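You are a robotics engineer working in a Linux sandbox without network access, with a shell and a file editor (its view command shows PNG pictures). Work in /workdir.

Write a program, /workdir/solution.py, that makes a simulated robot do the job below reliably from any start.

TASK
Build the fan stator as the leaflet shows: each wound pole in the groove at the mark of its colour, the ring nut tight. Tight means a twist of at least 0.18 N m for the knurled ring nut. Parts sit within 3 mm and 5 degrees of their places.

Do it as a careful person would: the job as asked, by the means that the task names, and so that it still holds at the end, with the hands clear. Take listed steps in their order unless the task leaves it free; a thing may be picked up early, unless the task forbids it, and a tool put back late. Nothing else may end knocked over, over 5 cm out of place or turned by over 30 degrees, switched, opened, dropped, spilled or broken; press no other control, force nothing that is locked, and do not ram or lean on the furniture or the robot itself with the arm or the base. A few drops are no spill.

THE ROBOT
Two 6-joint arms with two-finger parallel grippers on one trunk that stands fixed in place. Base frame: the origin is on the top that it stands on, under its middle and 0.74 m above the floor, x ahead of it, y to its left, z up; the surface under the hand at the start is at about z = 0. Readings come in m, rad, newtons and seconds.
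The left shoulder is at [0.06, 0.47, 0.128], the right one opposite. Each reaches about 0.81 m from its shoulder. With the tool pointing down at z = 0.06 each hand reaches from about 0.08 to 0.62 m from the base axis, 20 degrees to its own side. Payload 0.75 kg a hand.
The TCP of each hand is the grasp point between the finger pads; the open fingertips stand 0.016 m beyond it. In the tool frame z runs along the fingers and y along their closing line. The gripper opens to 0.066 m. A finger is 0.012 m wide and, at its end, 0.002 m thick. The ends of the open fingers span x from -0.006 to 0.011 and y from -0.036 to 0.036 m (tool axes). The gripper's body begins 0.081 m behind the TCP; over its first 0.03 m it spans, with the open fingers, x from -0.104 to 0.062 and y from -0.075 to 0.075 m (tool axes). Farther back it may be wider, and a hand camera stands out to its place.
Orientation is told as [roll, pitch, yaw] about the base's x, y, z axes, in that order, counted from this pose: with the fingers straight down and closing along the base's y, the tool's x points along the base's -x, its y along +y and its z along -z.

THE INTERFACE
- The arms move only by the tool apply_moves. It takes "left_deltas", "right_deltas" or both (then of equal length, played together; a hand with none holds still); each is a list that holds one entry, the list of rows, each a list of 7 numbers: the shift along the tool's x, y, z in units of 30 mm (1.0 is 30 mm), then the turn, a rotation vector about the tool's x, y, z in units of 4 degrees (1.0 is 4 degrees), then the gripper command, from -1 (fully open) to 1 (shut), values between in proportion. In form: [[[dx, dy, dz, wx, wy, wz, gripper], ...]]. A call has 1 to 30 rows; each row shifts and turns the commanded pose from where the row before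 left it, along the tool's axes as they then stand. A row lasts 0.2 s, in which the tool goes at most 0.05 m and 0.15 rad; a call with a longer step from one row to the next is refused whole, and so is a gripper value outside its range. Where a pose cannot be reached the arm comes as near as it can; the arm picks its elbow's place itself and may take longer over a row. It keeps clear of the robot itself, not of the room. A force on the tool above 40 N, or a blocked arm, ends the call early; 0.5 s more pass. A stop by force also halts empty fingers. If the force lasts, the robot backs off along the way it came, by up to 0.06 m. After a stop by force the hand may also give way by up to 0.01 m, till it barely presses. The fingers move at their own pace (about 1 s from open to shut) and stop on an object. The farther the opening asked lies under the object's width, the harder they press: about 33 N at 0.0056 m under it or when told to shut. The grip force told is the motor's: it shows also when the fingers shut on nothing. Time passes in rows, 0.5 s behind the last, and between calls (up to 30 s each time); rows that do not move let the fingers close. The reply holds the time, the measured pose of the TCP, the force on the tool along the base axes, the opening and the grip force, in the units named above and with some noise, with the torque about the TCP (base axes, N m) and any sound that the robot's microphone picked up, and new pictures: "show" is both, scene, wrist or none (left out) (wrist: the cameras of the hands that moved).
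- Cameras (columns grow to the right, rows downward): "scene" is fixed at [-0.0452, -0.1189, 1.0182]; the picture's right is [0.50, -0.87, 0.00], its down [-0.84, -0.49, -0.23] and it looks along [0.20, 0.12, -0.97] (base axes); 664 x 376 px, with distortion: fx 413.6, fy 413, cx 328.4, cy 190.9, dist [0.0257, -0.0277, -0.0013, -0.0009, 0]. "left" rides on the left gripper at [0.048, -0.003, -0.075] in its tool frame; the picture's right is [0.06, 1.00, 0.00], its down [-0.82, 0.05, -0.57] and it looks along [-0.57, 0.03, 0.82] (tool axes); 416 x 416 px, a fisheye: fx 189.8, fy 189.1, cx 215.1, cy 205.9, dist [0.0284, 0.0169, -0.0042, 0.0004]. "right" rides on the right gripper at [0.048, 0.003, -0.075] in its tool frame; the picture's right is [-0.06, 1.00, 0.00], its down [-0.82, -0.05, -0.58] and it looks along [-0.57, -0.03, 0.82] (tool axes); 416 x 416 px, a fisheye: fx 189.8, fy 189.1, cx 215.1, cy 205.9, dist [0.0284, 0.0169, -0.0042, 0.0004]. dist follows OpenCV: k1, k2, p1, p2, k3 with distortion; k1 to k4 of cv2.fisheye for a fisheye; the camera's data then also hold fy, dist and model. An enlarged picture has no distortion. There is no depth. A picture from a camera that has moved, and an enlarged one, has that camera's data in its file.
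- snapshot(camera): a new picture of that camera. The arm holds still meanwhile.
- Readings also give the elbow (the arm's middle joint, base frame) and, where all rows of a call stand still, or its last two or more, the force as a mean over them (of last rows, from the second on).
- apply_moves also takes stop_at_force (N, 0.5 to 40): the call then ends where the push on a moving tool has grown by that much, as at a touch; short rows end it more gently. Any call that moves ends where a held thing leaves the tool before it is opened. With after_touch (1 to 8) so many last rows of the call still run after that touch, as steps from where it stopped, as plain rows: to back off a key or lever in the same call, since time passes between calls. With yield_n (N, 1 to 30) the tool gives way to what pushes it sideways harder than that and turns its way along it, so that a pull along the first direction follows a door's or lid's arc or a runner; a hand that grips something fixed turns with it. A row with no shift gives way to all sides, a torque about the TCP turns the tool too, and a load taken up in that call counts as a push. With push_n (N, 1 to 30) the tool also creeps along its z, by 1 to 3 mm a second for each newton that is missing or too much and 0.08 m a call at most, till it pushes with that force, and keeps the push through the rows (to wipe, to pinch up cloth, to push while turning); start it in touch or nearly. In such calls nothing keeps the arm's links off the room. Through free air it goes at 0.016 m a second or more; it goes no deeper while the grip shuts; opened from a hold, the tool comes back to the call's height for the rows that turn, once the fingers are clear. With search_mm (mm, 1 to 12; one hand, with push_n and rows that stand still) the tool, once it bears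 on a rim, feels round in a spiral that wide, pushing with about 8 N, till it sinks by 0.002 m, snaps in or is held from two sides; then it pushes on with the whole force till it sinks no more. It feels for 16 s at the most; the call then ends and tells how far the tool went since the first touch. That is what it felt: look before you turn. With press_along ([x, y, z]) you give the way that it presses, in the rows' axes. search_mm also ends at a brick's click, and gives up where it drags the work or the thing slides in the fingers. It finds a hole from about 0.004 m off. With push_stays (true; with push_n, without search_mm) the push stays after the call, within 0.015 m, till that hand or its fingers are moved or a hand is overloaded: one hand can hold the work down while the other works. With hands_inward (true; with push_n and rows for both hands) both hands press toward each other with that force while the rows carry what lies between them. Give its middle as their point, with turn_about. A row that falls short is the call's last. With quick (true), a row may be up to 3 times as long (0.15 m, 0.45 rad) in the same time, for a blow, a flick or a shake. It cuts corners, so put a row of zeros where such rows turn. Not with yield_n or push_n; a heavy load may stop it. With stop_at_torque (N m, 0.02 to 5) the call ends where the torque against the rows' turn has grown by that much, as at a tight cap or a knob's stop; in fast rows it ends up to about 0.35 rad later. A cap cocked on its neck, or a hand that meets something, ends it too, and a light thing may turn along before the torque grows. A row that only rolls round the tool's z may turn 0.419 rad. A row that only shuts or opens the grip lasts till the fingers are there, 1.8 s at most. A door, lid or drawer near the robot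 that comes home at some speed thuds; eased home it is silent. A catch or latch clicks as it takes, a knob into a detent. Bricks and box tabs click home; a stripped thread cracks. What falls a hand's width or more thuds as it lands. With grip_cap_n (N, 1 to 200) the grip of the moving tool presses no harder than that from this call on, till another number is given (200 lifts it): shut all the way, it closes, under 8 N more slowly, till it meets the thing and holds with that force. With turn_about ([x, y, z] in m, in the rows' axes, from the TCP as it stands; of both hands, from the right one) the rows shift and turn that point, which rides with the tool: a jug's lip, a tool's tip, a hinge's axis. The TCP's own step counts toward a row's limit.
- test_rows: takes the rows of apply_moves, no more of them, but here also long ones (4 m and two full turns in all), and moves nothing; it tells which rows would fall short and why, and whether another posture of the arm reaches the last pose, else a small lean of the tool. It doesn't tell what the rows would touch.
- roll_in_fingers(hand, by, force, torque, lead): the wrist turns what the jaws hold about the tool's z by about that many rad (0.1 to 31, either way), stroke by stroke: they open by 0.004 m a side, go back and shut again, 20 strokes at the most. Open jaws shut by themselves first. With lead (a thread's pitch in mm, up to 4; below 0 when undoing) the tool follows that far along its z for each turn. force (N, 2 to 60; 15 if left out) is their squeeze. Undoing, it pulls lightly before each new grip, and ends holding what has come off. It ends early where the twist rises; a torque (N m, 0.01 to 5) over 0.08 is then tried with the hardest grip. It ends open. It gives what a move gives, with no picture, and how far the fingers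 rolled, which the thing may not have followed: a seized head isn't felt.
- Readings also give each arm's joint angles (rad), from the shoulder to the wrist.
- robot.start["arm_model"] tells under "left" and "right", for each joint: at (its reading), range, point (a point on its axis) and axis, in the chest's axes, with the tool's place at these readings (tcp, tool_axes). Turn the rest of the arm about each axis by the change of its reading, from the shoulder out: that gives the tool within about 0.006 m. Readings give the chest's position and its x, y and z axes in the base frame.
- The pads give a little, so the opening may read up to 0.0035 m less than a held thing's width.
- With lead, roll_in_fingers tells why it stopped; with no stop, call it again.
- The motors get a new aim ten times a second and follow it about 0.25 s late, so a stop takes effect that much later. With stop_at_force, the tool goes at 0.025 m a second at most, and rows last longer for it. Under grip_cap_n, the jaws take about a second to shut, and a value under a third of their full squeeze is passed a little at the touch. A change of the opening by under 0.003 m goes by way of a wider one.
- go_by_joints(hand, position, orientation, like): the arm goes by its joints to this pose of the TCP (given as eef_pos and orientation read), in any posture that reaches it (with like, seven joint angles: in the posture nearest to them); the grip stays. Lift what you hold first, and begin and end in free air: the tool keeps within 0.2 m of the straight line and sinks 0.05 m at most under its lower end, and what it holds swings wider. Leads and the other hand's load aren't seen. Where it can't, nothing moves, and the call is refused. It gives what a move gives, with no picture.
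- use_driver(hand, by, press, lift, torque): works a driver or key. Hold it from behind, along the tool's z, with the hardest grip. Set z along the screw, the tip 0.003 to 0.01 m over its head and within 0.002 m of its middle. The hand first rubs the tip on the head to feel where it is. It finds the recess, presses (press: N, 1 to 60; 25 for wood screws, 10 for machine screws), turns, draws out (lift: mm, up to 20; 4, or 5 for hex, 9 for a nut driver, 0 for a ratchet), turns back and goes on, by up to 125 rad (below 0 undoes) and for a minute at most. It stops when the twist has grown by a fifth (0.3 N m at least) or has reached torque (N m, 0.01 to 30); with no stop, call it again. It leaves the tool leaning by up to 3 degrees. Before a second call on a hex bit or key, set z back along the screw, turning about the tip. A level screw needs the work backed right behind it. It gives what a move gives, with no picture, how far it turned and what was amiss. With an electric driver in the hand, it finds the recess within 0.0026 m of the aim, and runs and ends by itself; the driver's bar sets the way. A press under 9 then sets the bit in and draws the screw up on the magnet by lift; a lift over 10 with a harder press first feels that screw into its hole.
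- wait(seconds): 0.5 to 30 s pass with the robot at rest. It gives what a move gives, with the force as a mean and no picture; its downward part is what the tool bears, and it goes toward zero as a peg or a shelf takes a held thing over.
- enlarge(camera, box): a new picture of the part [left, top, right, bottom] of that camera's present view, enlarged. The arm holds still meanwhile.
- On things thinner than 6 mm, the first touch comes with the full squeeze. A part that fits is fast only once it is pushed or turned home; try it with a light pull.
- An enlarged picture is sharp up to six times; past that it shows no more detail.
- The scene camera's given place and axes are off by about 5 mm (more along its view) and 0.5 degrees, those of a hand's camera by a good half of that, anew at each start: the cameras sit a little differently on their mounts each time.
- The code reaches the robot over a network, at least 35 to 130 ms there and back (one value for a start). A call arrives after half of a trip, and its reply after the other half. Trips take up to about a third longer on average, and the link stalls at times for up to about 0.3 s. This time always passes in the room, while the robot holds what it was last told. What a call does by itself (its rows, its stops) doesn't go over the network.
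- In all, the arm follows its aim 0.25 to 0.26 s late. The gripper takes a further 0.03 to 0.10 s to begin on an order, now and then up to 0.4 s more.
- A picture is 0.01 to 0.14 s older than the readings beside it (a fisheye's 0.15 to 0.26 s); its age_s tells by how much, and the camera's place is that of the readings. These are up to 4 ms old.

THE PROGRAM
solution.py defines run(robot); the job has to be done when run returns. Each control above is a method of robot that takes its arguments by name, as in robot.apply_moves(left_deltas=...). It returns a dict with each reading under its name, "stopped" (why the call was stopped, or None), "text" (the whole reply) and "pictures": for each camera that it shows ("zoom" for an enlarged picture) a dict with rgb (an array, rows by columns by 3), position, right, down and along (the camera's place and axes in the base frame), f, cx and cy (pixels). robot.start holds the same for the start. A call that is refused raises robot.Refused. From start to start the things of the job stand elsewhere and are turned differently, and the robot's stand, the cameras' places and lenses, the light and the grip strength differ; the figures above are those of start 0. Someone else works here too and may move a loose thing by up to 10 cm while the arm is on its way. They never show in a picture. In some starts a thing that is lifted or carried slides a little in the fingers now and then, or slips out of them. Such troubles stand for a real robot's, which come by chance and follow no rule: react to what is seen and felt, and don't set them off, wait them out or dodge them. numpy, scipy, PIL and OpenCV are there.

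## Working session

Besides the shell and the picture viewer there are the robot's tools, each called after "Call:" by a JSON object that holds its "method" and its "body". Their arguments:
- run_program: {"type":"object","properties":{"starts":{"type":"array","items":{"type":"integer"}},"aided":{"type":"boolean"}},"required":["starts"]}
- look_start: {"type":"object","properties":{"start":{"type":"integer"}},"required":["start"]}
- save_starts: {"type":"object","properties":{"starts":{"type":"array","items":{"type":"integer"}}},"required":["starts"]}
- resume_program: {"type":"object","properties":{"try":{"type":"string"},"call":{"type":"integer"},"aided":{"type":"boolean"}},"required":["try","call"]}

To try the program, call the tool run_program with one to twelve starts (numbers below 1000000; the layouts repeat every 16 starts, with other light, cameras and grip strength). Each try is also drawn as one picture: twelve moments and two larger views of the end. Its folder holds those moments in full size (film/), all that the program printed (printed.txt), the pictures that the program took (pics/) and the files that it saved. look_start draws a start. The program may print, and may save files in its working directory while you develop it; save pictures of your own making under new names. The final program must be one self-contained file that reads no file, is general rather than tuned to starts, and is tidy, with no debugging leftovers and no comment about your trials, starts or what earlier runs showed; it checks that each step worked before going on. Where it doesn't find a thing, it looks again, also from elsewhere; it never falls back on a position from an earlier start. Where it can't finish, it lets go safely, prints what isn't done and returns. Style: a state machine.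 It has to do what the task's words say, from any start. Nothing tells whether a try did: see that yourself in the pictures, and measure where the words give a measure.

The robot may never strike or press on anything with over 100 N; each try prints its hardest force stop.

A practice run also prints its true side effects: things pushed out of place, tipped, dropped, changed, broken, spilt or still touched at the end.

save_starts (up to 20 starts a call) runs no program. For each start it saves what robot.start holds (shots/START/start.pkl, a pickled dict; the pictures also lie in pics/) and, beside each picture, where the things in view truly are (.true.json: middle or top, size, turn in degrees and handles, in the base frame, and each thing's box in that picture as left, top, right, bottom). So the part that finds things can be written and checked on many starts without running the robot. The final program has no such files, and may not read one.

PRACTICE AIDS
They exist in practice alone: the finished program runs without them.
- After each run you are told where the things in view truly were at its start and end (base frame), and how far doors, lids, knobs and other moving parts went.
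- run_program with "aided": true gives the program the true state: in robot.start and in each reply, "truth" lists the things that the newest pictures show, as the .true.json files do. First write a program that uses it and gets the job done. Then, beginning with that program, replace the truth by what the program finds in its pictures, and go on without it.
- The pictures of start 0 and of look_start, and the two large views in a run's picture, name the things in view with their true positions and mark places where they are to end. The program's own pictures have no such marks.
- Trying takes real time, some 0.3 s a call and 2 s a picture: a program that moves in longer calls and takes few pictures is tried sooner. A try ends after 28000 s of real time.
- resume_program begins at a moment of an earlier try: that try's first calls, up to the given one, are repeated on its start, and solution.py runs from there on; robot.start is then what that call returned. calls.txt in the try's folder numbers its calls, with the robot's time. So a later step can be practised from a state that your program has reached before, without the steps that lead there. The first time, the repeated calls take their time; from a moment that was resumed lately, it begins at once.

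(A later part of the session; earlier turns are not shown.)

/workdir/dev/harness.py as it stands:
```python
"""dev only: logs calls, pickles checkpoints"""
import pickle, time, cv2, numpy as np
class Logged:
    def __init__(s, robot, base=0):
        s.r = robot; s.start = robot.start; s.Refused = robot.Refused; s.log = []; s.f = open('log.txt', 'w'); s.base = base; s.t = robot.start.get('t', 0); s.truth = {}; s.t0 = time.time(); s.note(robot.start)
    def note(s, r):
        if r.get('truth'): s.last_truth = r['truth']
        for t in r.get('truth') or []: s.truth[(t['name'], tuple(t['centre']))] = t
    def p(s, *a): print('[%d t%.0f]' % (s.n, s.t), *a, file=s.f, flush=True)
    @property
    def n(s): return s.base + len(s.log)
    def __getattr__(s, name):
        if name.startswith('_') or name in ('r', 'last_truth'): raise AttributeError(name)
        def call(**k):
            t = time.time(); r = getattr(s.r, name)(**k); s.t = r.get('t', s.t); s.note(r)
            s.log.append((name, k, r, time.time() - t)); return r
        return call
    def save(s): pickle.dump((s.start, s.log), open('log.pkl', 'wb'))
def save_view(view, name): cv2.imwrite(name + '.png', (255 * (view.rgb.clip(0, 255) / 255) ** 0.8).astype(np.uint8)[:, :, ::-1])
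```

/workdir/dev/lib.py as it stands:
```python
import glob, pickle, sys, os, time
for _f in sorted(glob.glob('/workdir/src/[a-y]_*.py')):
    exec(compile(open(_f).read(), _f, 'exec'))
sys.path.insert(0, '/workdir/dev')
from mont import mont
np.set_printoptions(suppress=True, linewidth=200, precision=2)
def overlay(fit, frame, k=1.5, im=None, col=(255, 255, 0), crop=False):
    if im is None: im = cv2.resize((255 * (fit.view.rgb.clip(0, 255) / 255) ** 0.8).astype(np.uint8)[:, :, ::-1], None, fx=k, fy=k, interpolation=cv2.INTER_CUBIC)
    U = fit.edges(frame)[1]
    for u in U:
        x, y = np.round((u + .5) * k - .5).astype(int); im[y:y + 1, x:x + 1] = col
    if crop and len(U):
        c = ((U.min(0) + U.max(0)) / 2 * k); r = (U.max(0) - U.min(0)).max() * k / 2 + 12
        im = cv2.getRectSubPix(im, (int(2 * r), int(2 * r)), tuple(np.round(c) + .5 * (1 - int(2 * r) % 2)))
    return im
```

```bash
cd /workdir; cat src/e_arm.py; cat dev/drive.py
```

```text
# ---------------------------------------------------------------- one arm: geometry, motion and camera

UPPER_ARM, FOREARM, HAND = np.array([0.0595, 0.0, 0.3]), 0.3, 0.1997
JOINTS = [0, 1, 3, 4, 5, 6]
WIDEST, FINGERTIPS = 66 * MM, np.array([3.3, 0, 16.3]) * MM
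# By how many rad weight (for each metre of reach) and friction keep each joint off its command.
SAG, FRICTION = np.array([0, 0.042, 0.022, 0, 0, 0]), np.array([0.003, 0.016, 0.009, 0.003, 0.005, 0.003])


class Halted(Exception):
    """An arm could not go where it was sent."""


def spin(axis, angles):
    cross = np.cross(np.eye(3), axis)
    angles = np.asarray(angles)[..., None, None]
    return np.eye(3) + np.sin(angles) * cross + (1 - np.cos(angles)) * (cross @ cross)


class Arm(Eye):
    """Joint angles here are the readings plus measured offsets; the tool's frame lies between the fingertips."""

    def __init__(self, robot, side):
        super().__init__(robot, side)
        model = robot.start["arm_model"][side]
        self.outward = 1 if side == "left" else -1
        self.shoulder = np.add(model["point"][1], robot.start["chest position"])
        self.signs = np.where([1, 0, 0, 1, 0, 1], -self.outward, 1.0)
        self.limits = np.array(model["range"])[JOINTS].T + [[0.12], [-0.12]]
        self.limits[0, [2, 4]] = 0.45, 0.2
        self.offsets, self.bias, self.tips = np.zeros(6), np.zeros(6), FINGERTIPS
        self.opening_asked, self.load = WIDEST, None
        self.read(robot.start)
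        self.command = self.reading.copy()
        self.mount = self.mount_given = inverse(self.tcp(self.joints)) @ self.place

    def links(self, joints):
        """Axes of upper arm and forearm, and the TCP's frame, for one or many postures."""
        q = np.moveaxis(np.asarray(joints) * self.signs, -1, 0)
        upper = spin(Z, q[0]) @ spin(Y, q[1])
        fore = upper @ spin(Y, q[2])
        tcp = np.zeros(q.shape[1:] + (4, 4))
        tcp[..., :3, :3], tcp[..., 3, 3] = fore @ spin(Z, q[3]) @ spin(Y, q[4]) @ spin(Z, q[5]), 1
        tcp[..., :3, 3] = self.shoulder + upper @ UPPER_ARM + fore[..., 2] * FOREARM + tcp[..., :3, 2] * HAND
        return upper, fore, tcp

    def tcp(self, joints):
        return self.links(joints)[2]

    def forward(self, joints):
        return self.tcp(joints) @ shift(self.tips)

    def solve_tcp(self, tcp):
        """Joint angles, elbow up, for one or many frames of the TCP; not a number where out of reach."""
        x, y, z = np.moveaxis(tcp[..., :3, 3] - tcp[..., :3, 2] * HAND - self.shoulder, -1, 0)
        length, crook = norm(UPPER_ARM), np.arctan2(UPPER_ARM[0], UPPER_ARM[2])
        cosine = (x * x + y * y + z * z - length ** 2 - FOREARM ** 2) / (2 * length * FOREARM)
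        bend = np.arccos(np.where(np.abs(cosine) < 1, cosine, np.nan))
        waist = np.arctan2(y, x)
        lean = np.arctan2(np.hypot(x, y), z) - np.arctan2(FOREARM * np.sin(bend), length + FOREARM * np.cos(bend))
        wrist = spin(Y, -lean - bend) @ spin(Z, -waist) @ tcp[..., :3, :3]
        return self.signs * np.stack([waist, lean - crook, bend + crook, np.arctan2(wrist[..., 1, 2], wrist[..., 0, 2]),
                                      np.arccos(np.clip(wrist[..., 2, 2], -1, 1)),
                                      np.arctan2(wrist[..., 2, 1], -wrist[..., 2, 0])], -1)

    def solve(self, tool):
        return self.solve_tcp(tool @ shift(-self.tips))

    def allows(self, joints, spare=0.0):
        return ((joints > self.limits[0] + spare) & (joints < self.limits[1] - spare)).all(-1)

    @property
    def joints(self):
        return self.reading + self.offsets

    @property
    def tool(self):
        return self.forward(self.joints)

    @property
    def camera(self):
        return self.tcp(self.joints) @ self.mount

    def screens(self):
        return [(fingers(self.opening + 0.5 * MM), inverse(self.camera) @ self.tool)]

    def read(self, reply):
        side = self.name
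        rotation = Rotation.from_euler("xyz", reply[side + "_orientation"]).as_matrix() @ TOOL_DOWN
        told = np.array(reply[side + "_joint angles"])[JOINTS]
        finer = wrapped(self.solve_tcp(pose(rotation, reply[side + "_eef_pos"])) - told)
        self.reading = told + finer if np.abs(finer).max() < 0.02 else told
        self.opening, self.torque = reply[side + "_opening"], np.array(reply[side + "_wrist_torque"])
        if self.load:
            self.load.frame = self.tool @ self.load.hold

    def play(self, rows, **options):
        """Plays rows of six numbers; returns why the arm stopped early, or None."""
        grip = np.clip(1 - 2 * self.opening_asked / WIDEST, -1, 1)
        rows = np.c_[rows, np.full(len(rows), grip)].round(9).tolist()
        reply = self.robot.apply_moves(**{self.name + "_deltas": [rows]}, **options)
        self.read(reply)
        return reply["stopped"]

    def send(self, commands):
        """Goes through commanded joint angles, with rows put in wherever a step is longer than a row may be."""
        ends = np.vstack([self.command, commands])
        frames = self.tcp(ends)
        steps = np.array([difference(b, a) for a, b in zip(frames, frames[1:])])
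        counts = np.maximum(norm(steps[:, :3]) / 0.046, norm(steps[:, 3:]) / 0.14).astype(int) + 1
        ends = np.vstack([ends[:1]] + [np.linspace(a, b, n + 1)[1:] for a, b, n in zip(ends, ends[1:], counts)])
        frames = self.tcp(ends)
        steps = [inverse(a) @ b for a, b in zip(frames, frames[1:])]
        rows = [np.r_[s[:3, 3] / 0.03, turn_vector(s[:3, :3]) / (4 * DEG)] for s in steps]
        for first in range(0, len(rows), 30):
            stopped = self.play(rows[first:first + 30])
            self.command = ends[1:][first:first + 30][-1]
            if stopped or np.abs(self.reading - self.command).max() > 0.15:
                self.synchronise()
                raise Halted(stopped or "the arm fell short")

    def synchronise(self):
        """Stays in place and makes the commanded pose known exactly."""
        self.command = self.reading - self.lag(self.joints, 0)
        tcp = self.tcp(self.command)
        with contextlib.suppress(self.robot.Refused):
            self.read(self.robot.go_by_joints(
                hand=self.name, position=tcp[:3, 3].tolist(), like=np.insert(self.command, 2, 0).tolist(),
                orientation=Rotation.from_matrix(tcp[:3, :3] @ TOOL_DOWN).as_euler("xyz").tolist()))

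    def timed(self, path, stride):
        """Rows along a path of postures, at most stride (m) each, that start and end gently."""
        fine = np.vstack([np.linspace(a, b, 12, endpoint=False) for a, b in zip(path, path[1:])] + [path[-1]])
        frames = self.tcp(fine)
        turns = np.arccos(np.clip((np.einsum("nij,nij->n", frames[1:, :3, :3], frames[:-1, :3, :3]) - 1) / 2, -1, 1))
        cost = np.max([norm(np.diff(frames[:, :3, 3], axis=0)) / stride, turns / min(0.135, 5 * stride),
                       np.abs(np.diff(fine, axis=0)).max(1) / 0.16], axis=0)
        done = np.r_[0, np.cumsum(cost + 1e-9)]
        count = int(done[-1]) + 2
        speeds = np.minimum(np.minimum(np.arange(count), np.arange(count)[::-1]) + 0.5, 1)
        marks = np.cumsum(speeds) / speeds.sum() * done[-1]
        return np.stack([np.interp(marks, done, column) for column in fine.T], -1)

    def lag(self, joints, directions):
        """By how much weight and friction leave each joint off its command after a move in these directions."""
        reach = norm((self.tcp(joints)[:3, 3] - self.shoulder)[:2])
        return SAG * (reach + 0.05) - FRICTION * directions + self.bias

    def follow(self, path, stride=0.045, free=True):
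        """Goes through the postures with commands that lead each joint by its friction; learns in free air."""
        wanted = self.timed(np.vstack([self.joints, path]), stride)
        lag, anchor, directions = self.reading - self.command, self.joints, np.zeros(6)
        commands = []
        for joints in wanted:
            moving = np.abs(joints - anchor) > 0.002
            directions = np.where(moving, np.sign(joints - anchor), directions)
            anchor = np.where(moving, joints, anchor)
            commands.append(joints - self.offsets - np.where(directions, self.lag(joints, directions), lag))
        self.send(commands)
        if free:
            self.bias += np.where(directions, 0.3 * np.clip(self.joints - wanted[-1], -0.01, 0.01), 0)

    def glide(self, goal, stride=0.012, free=True):
        """Takes the tool along the straight line to a frame."""
        start = self.tool
        step = difference(goal, start)
        shares = np.linspace(0, 1, int(norm(step[:3]) / 0.01 + norm(step[3:]) / 0.1) + 2)[1:]
        path = self.solve(np.array([nudged(start, step * share) for share in shares]))
        if not self.allows(path, -0.1).all():
            raise Halted("out of reach")
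        self.follow(path, stride, free)

    def land(self, goal, tolerance=1.5 * MM):
        """Comes to a nearby frame with a small run-up of every joint, so that friction acts alike each time."""
        joints, directions = self.solve(goal), np.array([1, 1, -1, 1, 1, 1])
        if not self.allows(joints, -0.1):
            raise Halted("out of reach")
        for _ in range(3):
            if norm(self.tool[:3, 3] - goal[:3, 3]) < tolerance and np.abs(self.joints - joints).max() < 0.03:
                return
            final = joints - self.offsets - self.lag(joints, directions)
            self.send([final - directions * (2 * FRICTION + 0.01) * share for share in (1, 1, 0.6, 0.35, 0.2, 0.1, 0.05, 0)])
            self.bias += 0.7 * np.clip(self.joints - joints, -0.015, 0.015)

    def close_in(self, goal):
        """Comes to a frame close to things, and puts right what friction has left over."""
        for tolerance in (0.8 * MM, 1.6 * MM, 2.5 * MM):
            if norm(self.tool[:3, 3] - goal[:3, 3]) > tolerance:
                self.glide(goal, 0.005, free=False)

    def rise(self, height):
        """Raises the tool, leaning it where the arm's reach ends."""
        start, toward = self.tool, np.cross(Z, unit((self.shoulder - self.tool[:3, 3]) * (1, 1, 0)))
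        goals = [nudged(start, np.r_[Z * height, toward * lean * DEG]) for lean in (0, 10, -10, 20, -20, 30)]
        self.glide(next((goal for goal in goals if self.allows(self.solve(goal), -0.1)), start), 0.008, free=False)

    def grip(self, opening, **options):
        self.opening_asked = opening
        self.play([np.zeros(6)], **options)

    def take(self, part, hold):
        self.load, part.hold, part.seat = part, hold, None

    def let_go(self, opening):
        if self.load:
            self.load.hold = self.load = None
        if self.opening_asked != opening:
            self.grip(opening)

    def press(self, force, rows=6, **options):
        """Pushes straight down with this force."""
        self.play([np.zeros(6)] * rows, push_n=force, press_along=(-self.tool[2, :3]).tolist(), **options)
        self.synchronise()

    def roll(self, angle, stride, **options):
        """Turns the last joint alone, clockwise as seen from behind; returns why it stopped early, or None."""
        count = int(abs(angle) / stride) + 1
        stopped = self.play([np.r_[np.zeros(5), angle / count / (4 * DEG)]] * count, **options)
        self.command = self.command + np.r_[np.zeros(5), angle * self.signs[5]]
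        if stopped:
            self.synchronise()
        return stopped

    def sightlines(self, point, distance, leans):
        """Tool frames all round, leaning by these degrees about x and y, from which the camera looks at the point."""
        sight = self.mount[:3, :3] @ (0, -np.sin(15 * DEG), np.cos(15 * DEG))
        focus = shift(self.tips - self.mount[:3, 3] - distance * sight)
        return np.array([tool_down(yaw * DEG, point) @ pose(turn(np.r_[lean, 0] * DEG)) @ focus
                         for yaw in range(0, 360, 20) for lean in leans])

    def find_fingertips(self):
        """Measures where the open fingertips are; returns whether they showed clearly."""
        view = self.close_up(self.tool[:3, 3], 45 * MM)
        fit = Fit(view, fingers(self.opening, 0.5))
        frame = fit.refine(fit.slide(inverse(self.camera) @ self.tool, 6 * MM), (12, 8, 6, 4, 3, 2), (0.01, 0.003))
        tips = (self.mount @ frame)[:3, 3]
        if fit.quality < 0.4 or norm(tips - self.tips) > 10 * MM:
            return False
        self.tips = tips
        return True
"""dev only: runs the Job with logging and checkpoints"""
import lib, traceback, builtins, functools
from lib import *
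from harness import *
R = None
class V(str):
    __repr__ = str.__str__
def r1(v, k=1e3, n=1): return V('[' + ' '.join('%.*f' % (n, x) for x in np.ravel(v) * k) + ']')
def wrap(cls, name, after):
    f = getattr(cls, name)
    @functools.wraps(f)
    def g(*a, **k):
        t = time.process_time(); out = f(*a, **k)
        try: after(out, time.process_time() - t, *a, **k)
        except Exception: R.p('logerr', traceback.format_exc())
        return out
    setattr(cls, name, g)
LAST = {}; DATA = False
def near_truth(p, kind):
    key = {RED: 'red w', YELLOW: 'yellow w', BLUE: 'blue w', COPPER: 'conn', BRASS: 'nut'}[kind]
    T = [t for t in getattr(R, 'last_truth', []) if key in t['name']]
    if not T: return ''
    t = min(T, key=lambda t: norm(p - t['centre'])); return 'true-err %s tilt %s' % (r1(p - t['centre'], 1e3, 0), t['tilt'])
def pic(name, im): cv2.imwrite('z%03d_%s.jpg' % (R.n, name), im, [1, 90])
def hooks():
    wrap(Fit, 'refine', lambda o, t, s, *a, **k: LAST.update(fit=s, frame=o))
    wrap(Eye, 'close_up', lambda o, t, *a, **k: LAST.update(view=o))
    wrap(PoleFinder, 'find', lambda o, t, *a, **k: LAST.update(score=o[1], found=o[0]))
    fr = lib.find_round
    def find_round(*a, **k):
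        o = fr(*a, **k); LAST.update(score=o[1], found=o[0]); return o
    lib.find_round = find_round
    def ex(o, t, s, eye, kind, point, known=None):
        v = LAST['view']
        if v is None: return R.p('  examine no view', NAMES[kind], r1(point, 1e3, 0))
        f = LAST['found']; c = point if f is None else apply(f, SHAPES[kind].centre)
        R.p('  examine', eye.name, NAMES[kind], 'OK' if o is not None else 'no', '%.2f' % LAST['score'], r1(c, 1e3, 0), '' if f is None else ('up', r1(f[2, :3], 1, 2), 'low', r1(apply(f, SHAPES[kind].corners)[:, 2].min())), near_truth(c, kind), 'cpu %.1f' % t)
        if DATA: pickle.dump(({k: (x.astype(np.float16) if k == 'rgb' else x) for k, x in vars(v).items() if k not in ('chroma', 'light', 'tint')}, kind, point, R.last_truth), open('ex%03d.pkl' % R.n, 'wb'))
        if f is not None: pic('ex', overlay(Fit(v, SHAPES[kind], kind), inverse(v.frame) @ f, 1))
    wrap(Lookout, 'examine', ex)
    def tr(o, t, s, eye, part, view=None):
        F = LAST['fit']; R.p('  track', NAMES[part.kind], o, '%.2f' % F.quality, r1(part.middle), 'up', r1(part.frame[2, :3], 1, 2), near_truth(part.middle, part.kind), '' if part.hold is None else ('hold', r1(inverse(part.hold)[:3, 3]), r1(inverse(part.hold)[:3, 2], 1, 2))); pic('tr', overlay(F, LAST['frame'], 1))
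    wrap(Lookout, 'track', tr)
    def th(o, t, s, eye, view=None):
        F = LAST['fit']; R.p('  track hub', o, '%.2f' % F.quality, r1(s.bench.hub[:3, 3])); pic('hub', overlay(F, LAST['frame'], 1, col=(255, 0, 255)))
    wrap(Lookout, 'track_hub', th)
    wrap(Lookout, 'sight_hub', lambda o, t, s, eye: R.p('  sight hub', eye.name, o is not None and r1((eye.camera @ o)[:3, 3]), '%.2f' % LAST['fit'].quality if 'fit' in LAST else ''))
    wrap(Arm, 'find_fingertips', lambda o, t, s: R.p('  tips', s.name, o, r1(s.tips), '%.2f' % LAST['fit'].quality))
    def nm(o, t, s, parts):
        R.p('  PLAN', o and ('%.1f' % o.cost, o.arm.name, o.part.name, r1(o.part.middle, 1e3, 0), 'up', r1(o.part.frame[2, :3], 1, 1), 'z', r1(o.grasp.frame[:3, 2], 1, 1), 'y', r1(o.grasp.frame[:3, 1], 1, 0), r1(o.grasp.frame[:3, 3], 1e3, 0), 'op %.0f' % (o.grasp.opening * 1e3), 'seat' if o.stand is None else ('stand', r1(apply(o.stand, o.part.shape.centre), 1e3, 0), r1(o.stand[2, :3], 1, 1))), 'cpu %.1f' % t)
    wrap(Planner, 'next_move', nm)
    wrap(Job, 'misfit', lambda o, t, s, part, seat: R.p('  MISFIT %.1f %.1f %.1f' % (o[0] * 1e3, o[1] * 1e3, o[2] / DEG), r1(apply(inverse(s.bench.hub @ seat) @ part.frame, DOVETAIL * (part.shape is POLE))[:2] - DOVETAIL[:2] * (part.shape is POLE)), r1(turn_vector((inverse(s.bench.hub @ seat) @ part.frame)[:3, :3]), 1 / DEG)))
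    wrap(Arm, 'close_in', lambda o, t, s, goal: R.p('  close_in err', r1((inverse(goal) @ s.tool)[:3, 3]), r1(turn_vector((inverse(goal) @ s.tool)[:3, :3]), 1 / DEG)))
    wrap(Bench, 'outline_flats', lambda o, t, s: R.p('  fixtures', [(r1(f[:2, 3], 1e3, 0), round(np.arctan2(f[1, 0], f[0, 0]) / DEG)) for f in [s.leaflet, s.hub @ s.plate] + s.boards], 'cpu %.1f' % t))
    wrap(Bench, 'route', lambda o, t, s, arm, goal: (o is None or len(o) > 1 or t > .5) and R.p('  route', arm.name, o and len(o), 'cpu %.1f' % t))
    def fo(o, t, s, path, stride=.045, free=True):
        R.motion.append(('follow', s.name, s.joints, s.reading - s.command, s.joints - np.array(path)[-1], s.bias.copy(), stride, free))
    wrap(Arm, 'follow', fo)
    def la(o, t, s, goal, tolerance=0):
        e = s.tool[:3, 3] - goal[:3, 3]
        if norm(e) > .002: R.p('  land err', r1(e), 'bias', r1(s.bias, 1e3, 0))
    wrap(Arm, 'land', la)
    def pl(o, t, s, rows, **k):
        txt = R.log[-1][2]['text']; x = [l for l in txt.split('\n') if not l.startswith(('t:', 'left_', 'right_', 'chest', 'left joints', 'right joints'))]
        if x or k: R.p('  play', s.name, {a: b for a, b in k.items() if a != 'press_along'}, x, 'tool', r1(s.tool[:3, 3]), 'op', s.opening, 'T', s.torque[2])
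    wrap(Arm, 'play', pl)
def dump(job, state, name):
    eyes = job.bench.arms + [job.scene]; poles = job.lookout.poles
    for e in eyes + [job]: e.robot = None
    job.lookout.poles = None
    pickle.dump((R.n, job, state and state.__name__), open(name, 'wb'))
    for e in eyes + [job]: e.robot = R
    job.lookout.poles = poles
def run(robot, resume=None, stop=None):
    global R
    R = Logged(robot); R.motion = []; hooks(); lib.print = lambda *a: (R.p('PRINT', *a), builtins.print(*a))
    try:
        if resume:
            R.base, job, name = pickle.load(open(resume, 'rb')); job.lookout.poles = PoleFinder(); state = getattr(job, name) if name else job.choose
            for e in job.bench.arms + [job.scene, job]: e.robot = R
        else:
            job = Job(R); state = job.find_hub
        while state:
            R.p('STATE', state.__name__, 'real %.0f' % (time.time() - R.t0))
            if state.__name__ in ('choose', 'screw'): dump(job, state, 'ck%04d.pkl' % R.n)
            if stop and stop(job, state): break
            state = job.step(state) if hasattr(job, 'step') else state()
        dump(job, state, 'end.pkl'); R.p('END real %.0f' % (time.time() - R.t0))
    except Exception:
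        R.p(traceback.format_exc()); raise
    finally:
        pickle.dump(R.motion, open('motion.pkl', 'wb'))
```

```bash
cd /workdir; cat src/a_geometry.py src/b_shapes.py src/c_camera.py
```

```text
import collections
import contextlib
import functools
import itertools

import cv2
import numpy as np
from scipy.optimize import least_squares
from scipy.spatial import ConvexHull
from scipy.spatial.transform import Rotation

MM = 0.001
DEG = np.pi / 180
X, Y, Z = np.eye(3)
TOOL_DOWN = np.diag([-1.0, 1.0, -1.0])


# ---------------------------------------------------------------- poses

def turn(vector):
    return cv2.Rodrigues(np.asarray(vector, float))[0]


def turn_vector(matrix):
    return Rotation.from_matrix(matrix).as_rotvec()


def pose(rotation=np.eye(3), position=(0, 0, 0)):
    out = np.eye(4)
    out[:3, :3], out[:3, 3] = rotation, position
    return out


def shift(vector):
    return pose(position=vector)


def inverse(frame):
    return pose(frame[:3, :3].T, -frame[:3, :3].T @ frame[:3, 3])


def apply(frame, points):
    return np.asarray(points) @ frame[:3, :3].T + frame[:3, 3]


def nudged(frame, step, pivot=(0, 0, 0)):
    """The frame shifted by step[:3] and turned by step[3:] about its own point pivot."""
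    rotation = turn(step[3:]) @ frame[:3, :3]
    return pose(rotation, apply(frame, pivot) + step[:3] - rotation @ pivot)


def difference(goal, frame, pivot=(0, 0, 0)):
    """The step for which nudged(frame, step, pivot) is the goal."""
    return np.r_[apply(goal, pivot) - apply(frame, pivot), turn_vector(goal[:3, :3] @ frame[:3, :3].T)]


def norm(vectors):
    return np.linalg.norm(vectors, axis=-1)


def unit(vectors):
    return vectors / np.maximum(norm(vectors), 1e-12)[..., None]


def heading(angle):
    return np.array([np.cos(angle), np.sin(angle), 0.0])


def wrapped(angle):
    return (angle + np.pi) % (2 * np.pi) - np.pi


def swing(start, end):
    """The smallest rotation that takes one direction to another."""
    axis = np.cross(start, end)
    return turn(unit(axis) * np.arctan2(norm(axis), start @ end))


def tool_down(yaw, position):
    return pose(turn(Z * yaw) @ TOOL_DOWN, position)
# ---------------------------------------------------------------- shapes of the parts

NOTHING, STEEL, PLASTIC, COPPER, CREAM, RED, YELLOW, BLUE, BLACK, BRASS, TRACK = range(11)


class Shape:
    """A union of convex solids, each given by its corners in mm and its material."""

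    def __init__(self, solids, spacing=0.8):
        planes, owners, edges = [], [], []
        for index, (corners, _) in enumerate(solids):
            hull = ConvexHull(np.asarray(corners, float))
            faces = np.unique(hull.equations.round(5), axis=0)
            planes.append(faces)
            owners += [index] * len(faces)
            for i, j in ((i, j) for i, near in enumerate(hull.neighbors) for j in near if i < j):
                first, second = hull.equations[[i, j], :3]
                if first @ second < 0.99999:
                    a, b = hull.points[np.intersect1d(hull.simplices[i], hull.simplices[j])]
                    count = max(1, round(norm(b - a) / spacing))
                    edges += [np.r_[(a + (b - a) * (k + 0.5) / count) * MM, unit(b - a), first, second, index]
                              for k in range(count)]
        planes, edges = np.vstack(planes), np.array(edges)
        self.normals, self.offsets = planes[:, :3].astype(np.float32), planes[:, 3] * MM
        self.first_plane = np.searchsorted(owners, np.arange(len(solids)))
        self.materials = np.array([material for _, material in solids])
        self.solids = [np.asarray(corners, float) * MM for corners, _ in solids]
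        self.corners = np.vstack(self.solids)
        self.centre = (self.corners.min(0) + self.corners.max(0)) / 2
        self.radius = norm(self.corners - self.centre).max()
        self.points, self.tangents, self.left, self.right = np.split(edges[:, :12], 4, axis=1)
        self.owners = edges[:, 12].astype(int)

    def cast(self, eye, directions):
        """Distance to the first solid along each ray from the eye, and that solid's number or -1."""
        slope = self.normals @ directions.T.astype(np.float32)
        slope[slope == 0] = 1e-9
        reach = -(self.normals @ eye + self.offsets).astype(np.float32)[:, None] / slope
        entries, exits = np.where(slope < 0, reach, 0), np.where(slope > 0, reach, 9)
        distance, solid = np.full(len(directions), 9.0), np.full(len(directions), -1)
        for index, (a, b) in enumerate(zip(self.first_plane, np.r_[self.first_plane[1:], len(slope)])):
            entry = entries[a:b].max(0)
            hit = (entry < exits[a:b].min(0)) & (entry < distance)
            distance[hit], solid[hit] = entry[hit], index
        return distance, solid

    def gap(self, points):
        """How far points lie outside the shape at least; below zero inside it."""
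        gaps = norm(points - self.centre) - self.radius
        near = gaps < 45 * MM
        if near.any():
            heights = points[near].astype(np.float32) @ self.normals.T + self.offsets.astype(np.float32)
            gaps[near] = np.maximum.reduceat(heights, self.first_plane, axis=1).min(1)
        return gaps

    def material_of(self, solid):
        return np.where(solid < 0, NOTHING, self.materials[solid])

    def outline(self, eye, wanted):
        """Edge points seen from the eye: place, direction across, material behind and ahead."""
        sight = unit(self.points - eye)
        front_left, front_right = (sight * self.left).sum(1) < 0, (sight * self.right).sum(1) < 0
        sharp = (self.left * self.right).sum(1) < 0.75
        across = np.cross(sight, self.tangents)
        chosen = wanted & ((front_left ^ front_right) | (front_left & front_right & sharp)) & (norm(across) > 0.2)
        points, across, owners = self.points[chosen], unit(across[chosen]), self.owners[chosen]
        depth = norm(points - eye)
        (d0, s0), (d1, s1) = (self.cast(eye, unit(points + side * across - eye)) for side in (-0.15 * MM, 0.15 * MM))
        m0, m1 = self.material_of(s0), self.material_of(s1)
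        seen = (np.minimum(d0, d1) > depth - 1.2 * MM) & ((s0 == owners) | (s1 == owners))
        crease = ((m0 == STEEL) | (m0 == BRASS)) & ((s0 == s1) | (np.abs(d0 - d1) > 3 * MM))
        keep = seen & ((m0 != m1) | crease)
        return points[keep], across[keep], m0[keep], m1[keep]


def prism(polygon, bottom, top):
    return np.array([(x, y, z) for z in (bottom, top) for x, y in polygon], float)


def mirrored(half):
    return list(half) + [(x, -y) for x, y in half]


def circle(radius, count=32):
    return [radius * heading(2 * np.pi * k / count)[:2] for k in range(count)]


def block(near, far, half_width, bottom, top, bevel=0.0):
    corners = prism(mirrored([(near, half_width), (far, half_width)]), bottom, top)
    inward = np.sign(corners.mean(0) - corners) * bevel
    return np.vstack([corners + inward * (1 - axis) for axis in (X, Y, Z)]) if bevel else corners


def winding(x, half_width, bottom, top, radius):
    arc = [(radius * np.cos(a), radius * np.sin(a)) for a in np.linspace(0, np.pi / 2, 4)]
    return [(x, side * (half_width - radius + dy), z)
            for dy, dz in arc for side in (1, -1) for z in (top - radius + dz, bottom + radius - dz)]


# The hub's frame stands on the bench under the shaft; its x points at a red mark.
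GROOVES = 9
PITCH = 2 * np.pi / GROOVES
MARKS = (RED, YELLOW, BLUE)
PLATE_TOP, DISC_TOP, HUB_TOP, SHAFT_TOP = 12 * MM, 18 * MM, 43 * MM, 68 * MM
MARK_RADIUS = 64.25 * MM


def hub_solids():
    corner = np.tan(PITCH / 2)
    flank = np.array([(20.15, 4.97, 0), (26.0, 3.11, 0), (26.0, 26.0 * corner, 0)])
    tooth = np.vstack([flank, flank[:2] * (1, -1, 1) @ turn(Z * PITCH).T])[:, :2]
    turns = [turn(Z * PITCH * k).T for k in range(GROOVES)]
    core = [(np.array([20.15, 20.15 * corner, 0]) @ t)[:2] for t in turns]
    return ([(prism(circle(69.05, 48), 12, 18), CREAM), (prism(core, 18, 43), STEEL),
             (np.vstack([prism(circle(5.95, 16), 43, 67), prism(circle(5.03, 16), 43, 68)]), STEEL)]
            + [(prism(tooth, 18, 43) @ t, STEEL) for t in turns]
            + [(block(59.7, 68.8, 7, 17.9, 18.1) @ t, MARKS[k % 3]) for k, t in enumerate(turns)])


# A pole's frame is that of the hub turned to its groove and raised to the disc: x runs from dovetail to shoe.
def pole_solids():
    return [(prism(mirrored([(20.5, 4.5), (26.6, 2.45)]), 5, 25), STEEL),
            (block(26.6, 29.2, 5, 5, 25), STEEL),
            (block(29.2, 31.5, 8.9, 0, 29.6, 0.45), PLASTIC),
            (winding(31.5, 7.7, 2, 28, 2.5) + winding(52.2, 12.5, 2, 28, 2.5), COPPER),
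            (block(52.2, 54.4, 14, 0, 29.6, 0.45), PLASTIC),
            (block(40.4, 54.4, 5.8, 27.8, 45, 0.45), PLASTIC),
            (prism(mirrored([(54.4, 17), (56.3, 17), (58.0, 9), (58.7, 2)]), 5, 25), STEEL)]


DOVETAIL = np.array([23, 0, 5]) * MM


# The frames of ring and nut lie in the middle of their lower faces.
def ring_solids():
    bands = zip((25.2, 23.0, 21.7, 19.5, 18.2, 16.0), [TRACK, BLACK] * 3)
    return [(prism(circle(27), 0, 10), BLACK)] + [(prism(circle(radius), 5, 10.01 + 0.01 * layer), material)
                                                  for layer, (radius, material) in enumerate(bands)]


def nut_solids():
    section = [(6.2, 1), (7.2, 0), (13.9, 0), (13.9, 13), (7.2, 13), (6.2, 12)]
    return [([radius * heading((k + side) * 18 * DEG) + z * Z for radius, z in section for side in (0, 1)], BRASS)
            for k in range(20)]


@functools.lru_cache(32)
def fingers(opening, spacing=1e4):
    """The shape of both fingers, in a frame between their tips."""
    corners = np.array([(-5.1, 0, 0), (5.1, 0.3, 0), (-5.1, 1.5, 0), (5.1, 1.5, 0), (-20.7, 4.5, -46), (20.7, 4.5, -46),
                        (-16.1, 15.4, -46), (16.1, 15.4, -46)]) + Y * opening / 2 / MM
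    return Shape([(corners * (1, side, 1), BLACK) for side in (1, -1)], spacing)


def slab(near, far, half_width, bottom, top):
    return Shape([(block(near, far, half_width, bottom, top), NOTHING)], 1e4)


HUB, POLE = Shape(hub_solids(), 1.5), Shape(pole_solids(), 0.7)
RING, NUT = Shape(ring_solids(), 4.0), Shape(nut_solids(), 2.0)
# A part goes by its telling colour.
SHAPES = {RED: POLE, YELLOW: POLE, BLUE: POLE, COPPER: RING, BRASS: NUT}
NAMES = {RED: "red pole", YELLOW: "yellow pole", BLUE: "blue pole", COPPER: "connection ring", BRASS: "ring nut"}
LEAFLET_STEPS = [RED] * 3 + [YELLOW] * 3 + [BLUE] * 3 + [COPPER, BRASS]
# ---------------------------------------------------------------- pictures

TABLE_TINT = np.array([0.79, 1.0, 0.88])
# Tints are red - green and green - blue, as shares of the brightness, and how much lighter than its ground it is.
COLOUR = {NOTHING: (-0.02, 0.01, 0), STEEL: (0, 0, 0), BLACK: (0, 0, 0), CREAM: (0.01, 0.065, 0), BRASS: (0.04, 0.11, 0),
          COPPER: (0.21, 0.15, 0), RED: (0.35, 0.01, 0), YELLOW: (0.08, 0.26, 0), BLUE: (-0.09, -0.23, 0),
          TRACK: (0.08, 0.06, 0.1)}
# Middle and half width of the hue in degrees, and the least strength of the tint.
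HUES = {RED: (0, 13, 0.13), COPPER: (36, 22, 0.10), YELLOW: (75, 15, 0.14), BLUE: (248, 18, 0.12),
        BRASS: (75, 22, 0.05)}


class View:
    """One picture, white-balanced, with its lens and the camera's frame."""

    def __init__(self, picture, gains, frame):
        self.rgb = np.asarray(picture["rgb"], np.float32) * np.float32(gains)
        self.frame = frame
        self.focus = np.array([picture["f"], picture.get("fy", picture["f"])])
        self.middle = np.array([picture["cx"], picture["cy"]])
        self.model, self.dist = picture.get("model"), np.array(picture.get("dist", ()), float)
        self.size = np.array(self.rgb.shape[1::-1])
        smooth = cv2.GaussianBlur(self.rgb, (0, 0), 0.7)
        red, green, blue = cv2.split(smooth)
        total = red + green + blue + 20
        self.chroma = cv2.merge([(red - green) / total, (green - blue) / total])
        self.light = np.log(smooth + 15)
        self.tint = np.dstack([self.chroma, 0.2 * self.light[..., 0]])

    def share(self, material):
        """For each pixel, from 0 to 1, how much it has the colour of this material."""
        middle, half, least = HUES[material]
        strength, hue = cv2.cartToPolar(*cv2.split(self.chroma), angleInDegrees=True)
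        off = np.abs((hue - middle + 180) % 360 - 180)
        return np.clip(0.5 + (half - off) / 6, 0, 1) * np.clip(0.5 + (strength / least - 1) * 2, 0, 1)

    def pixels(self, points):
        """Where points, given in the camera's frame, show in the picture."""
        if self.model == "fisheye":
            radius = norm(points[..., :2])
            angle = np.arctan2(radius, points[..., 2])
            bent = angle * np.polyval(np.r_[self.dist[::-1], 1], angle ** 2)
            flat = points[..., :2] * (bent / np.maximum(radius, 1e-9))[..., None]
        else:
            flat = points[..., :2] / np.maximum(points[..., 2:], 1e-4)
            if self.model == "radial":
                square = np.minimum((flat ** 2).sum(-1, keepdims=True), 1.5)
                flat = flat * (1 + self.dist[0] * square + self.dist[1] * square ** 2)
        return flat * self.focus + self.middle

    def project(self, points):
        return self.pixels(apply(inverse(self.frame), points))

    def inside(self, pixels, margin=0):
        return ((pixels >= margin) & (pixels <= self.size - 1 - margin)).all(-1)

    def ray(self, pixel):
        """The direction, in the base frame, in which a pixel looks."""
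        flat = np.zeros(2)
        for _ in range(12):
            angle = norm(flat)
            direction = np.r_[unit(flat) * np.sin(angle), np.cos(angle)]
            flat = flat + 0.7 * (pixel - self.pixels(direction)) / self.focus
        return self.frame[:3, :3] @ direction


def sample(image, pixels):
    return cv2.remap(image, pixels.astype(np.float32), None, cv2.INTER_LINEAR, borderMode=cv2.BORDER_REPLICATE)


def camera_frame(picture):
    axes = np.array([picture["right"], picture["down"], picture["along"]]).T
    return pose(Rotation.from_matrix(axes).as_matrix(), picture["position"])


def facing(direction):
    """A camera's axes when it is swung to look along this direction."""
    return swing(Z, unit(direction))


class Eye:
    """A camera of the robot; its colours are balanced on the green bench."""

    def __init__(self, robot, name):
        self.robot, self.name = robot, name
        self.gains, self.bench_pixels = np.ones(3), 2000
        self.place = camera_frame(robot.start["pictures"][name])
        self.balance(robot.start["pictures"][name])
        self.lens = View(robot.start["pictures"][name], self.gains, self.place)

    @property
    def camera(self):
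        return self.place

    def balance(self, picture):
        rgb = np.asarray(picture["rgb"], float).reshape(-1, 3)
        red, green, blue = rgb.T
        bench = rgb[(green > 1.12 * red) & (green > 1.02 * blue) & (green > 40) & (green < 230)]
        if len(bench) > self.bench_pixels:
            self.gains, self.bench_pixels = TABLE_TINT / np.median(bench / bench[:, 1:2], axis=0), len(bench)

    def screens(self):
        """Shapes, with their poses in the camera's frame, that always stand in this camera's way."""
        return []

    def snapshot(self):
        picture = self.robot.snapshot(camera=self.name)["pictures"][self.name]
        self.balance(picture)
        return View(picture, self.gains, self.camera)

    def close_up(self, point, radius):
        """An enlarged picture of the ball round the point, or None where the camera can't see it."""
        middle = apply(inverse(self.camera), point)
        if middle[2] < 0.55 * norm(middle) or not self.lens.inside(self.lens.pixels(middle)):
            return None
        rim = self.lens.pixels(middle + radius * np.array([X, Y, -X, -Y]) @ facing(middle).T)
        half = int(np.clip(np.ptp(rim, axis=0).max() / 2, 35, 150))
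        left, top = np.clip((rim.min(0) + rim.max(0)) / 2, half, self.lens.size - half).astype(int) - half
        box = [int(left), int(top), int(left + 2 * half), int(top + 2 * half)]
        return View(self.robot.enlarge(camera=self.name, box=box)["pictures"]["zoom"], self.gains, self.camera)


class Fit:
    """Lays a shape's edges over those of an enlarged picture; poses are in the camera's frame."""

    def __init__(self, view, shape, colour=RED, screens=()):
        self.view, self.shape, self.screens = view, shape, screens
        self.tints = np.array([COLOUR[colour if m == PLASTIC else m] for m in range(len(COLOUR) + 1)], np.float32)

    def edges(self, frame):
        """Visible edge points with their pixels, normals and expected change of tint."""
        view, shape = self.view, self.shape
        wanted = view.inside(view.pixels(apply(frame, shape.points)), 3)
        points, across, behind, ahead = shape.outline(inverse(frame)[:3, 3], wanted)
        placed = apply(frame, points)
        free = np.ones(len(points), bool)
        for screen, place in self.screens:
            for side in (-0.5 * MM, 0.5 * MM):
                rays = unit(apply(frame, points + side * across)) @ place[:3, :3]
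                free &= screen.cast(inverse(place)[:3, 3], rays)[0] > norm(placed) + 0.5 * MM
        pixels = view.pixels(placed)
        along = np.cross(unit(placed), across @ frame[:3, :3].T)
        normals = unit(view.pixels(placed + 1e-4 * along) - pixels)[:, ::-1] * (1, -1)
        normals *= np.sign(((view.pixels(apply(frame, points + 1e-4 * across)) - pixels) * normals).sum(1))[:, None]
        return points[free], pixels[free], normals[free], (self.tints[ahead] - self.tints[behind])[free]

    def response(self, pixels, normals, change, offsets, width):
        """How well the picture shows each edge at each offset along its normal, about 1 for a clear one."""
        steps = np.arange(offsets[0] - width, offsets[-1] + width + 0.01, 0.5)
        line = pixels[:, None] + normals[:, None] * steps[:, None]
        aside = normals[:, None, ::-1] * (1.2, -1.2)
        count = round(2 * width)

        def contrast(image):
            total = np.cumsum(sum(sample(image, line + k * aside) for k in (-1, 0, 1)) / 3, axis=1)
            total = np.concatenate([0 * total[:, :1], total], axis=1)
            ahead = total[:, 2 * count + 1:] - total[:, count + 1:-count]
            return (ahead - total[:, count:-count - 1] + total[:, :-2 * count - 1]) / count

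        size = norm(change)
        tinted = (contrast(self.view.tint) * unit(change)[:, None]).sum(2) / np.maximum(size, 0.05)[:, None]
        plain = norm(contrast(self.view.light)) / 0.5
        return np.where(size[:, None] > 0.12, np.maximum(tinted, 0), plain)

    def slide(self, frame, reach):
        """The pose moved across the picture, by at most reach, to where most edges agree."""
        points, pixels, normals, change = self.edges(frame)
        if len(points) < 20:
            return frame
        every = slice(None, None, max(1, len(points) // 350))
        pixels, normals, change = pixels[every], normals[every], change[every]
        centre = apply(frame, points.mean(0))
        span = reach * self.view.focus[0] / centre[2]
        grid = np.linspace(-span, span, 2 * int(min(span / 1.5, 15)) + 3)
        moves = np.stack(np.meshgrid(grid, grid), -1).reshape(-1, 2)
        width = max(1.5, grid[1] - grid[0])
        at, half = pixels[:, None] + moves, normals[:, None] * width
        size = norm(change)[:, None]
        tinted = ((sample(self.view.tint, at + half) - sample(self.view.tint, at - half)) * change[:, None]).sum(2)
        plain = norm(sample(self.view.light, at + half) - sample(self.view.light, at - half)) / 0.5
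        score = np.where(size > 0.12, tinted / np.maximum(size, 0.05) ** 2, plain).clip(0, 0.8).mean(0)
        move = moves[np.argmax(score * (1 - 0.05 * (norm(moves) / span) ** 2))]
        return shift(np.r_[move * centre[2] / self.view.focus, 0]) @ frame

    def refine(self, frame, reaches=(6, 4, 2.5, 2, 1.5), slack=(0.01, 0.2)):
        """Robust least squares on the edges; slack says how far (m, rad) the first guess may be off."""
        first, centre = frame, self.shape.centre
        prior = np.repeat(1 / np.array(slack), 3) * 3
        self.quality, self.count = 0.0, 0
        for reach in reaches:
            points, pixels, normals, change = self.edges(frame)
            if len(points) < 20:
                return frame
            offsets = np.arange(-2 * reach - 1, 2 * reach + 1.01) / 2
            response = self.response(pixels, normals, change, offsets, 1.0 if reach < 2.2 else min(reach / 2 // 0.5 * 0.5 + 0.5, 3))
            best = 1 + np.argmax((np.sqrt(response) * np.exp(-0.25 * (offsets / reach) ** 2))[:, 1:-1], axis=1)
            before, peak, after = (response[np.arange(len(best)), best + k] for k in (-1, 0, 1))
            found = offsets[best] + np.clip(0.25 * (before - after) / np.minimum(before - 2 * peak + after, -1e-6), -0.5, 0.5)
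            strength = np.clip((peak - 0.06) / 0.3, 0, 1) * (peak >= np.maximum(before, after))
            targets = pixels + normals * found[:, None]
            for _ in range(4):
                placed = apply(frame, points)
                miss = ((targets - self.view.pixels(placed)) * normals).sum(1)
                pull = np.c_[normals, -(normals * placed[:, :2]).sum(1) / placed[:, 2]] * self.view.focus[0] / placed[:, 2:]
                jacobian = np.c_[pull, np.cross(placed - apply(frame, centre), pull)]
                weight = strength / (1 + (miss / (0.3 * reach)) ** 2)
                weighted = jacobian.T * weight
                step = np.linalg.solve(weighted @ jacobian + np.diag(prior ** 2),
                                       weighted @ miss + prior ** 2 * difference(first, frame, centre))
                frame = nudged(frame, step, centre)
            self.quality, self.count = np.mean(strength * (np.abs(miss) < 1.0)), len(points)
        return frame
```

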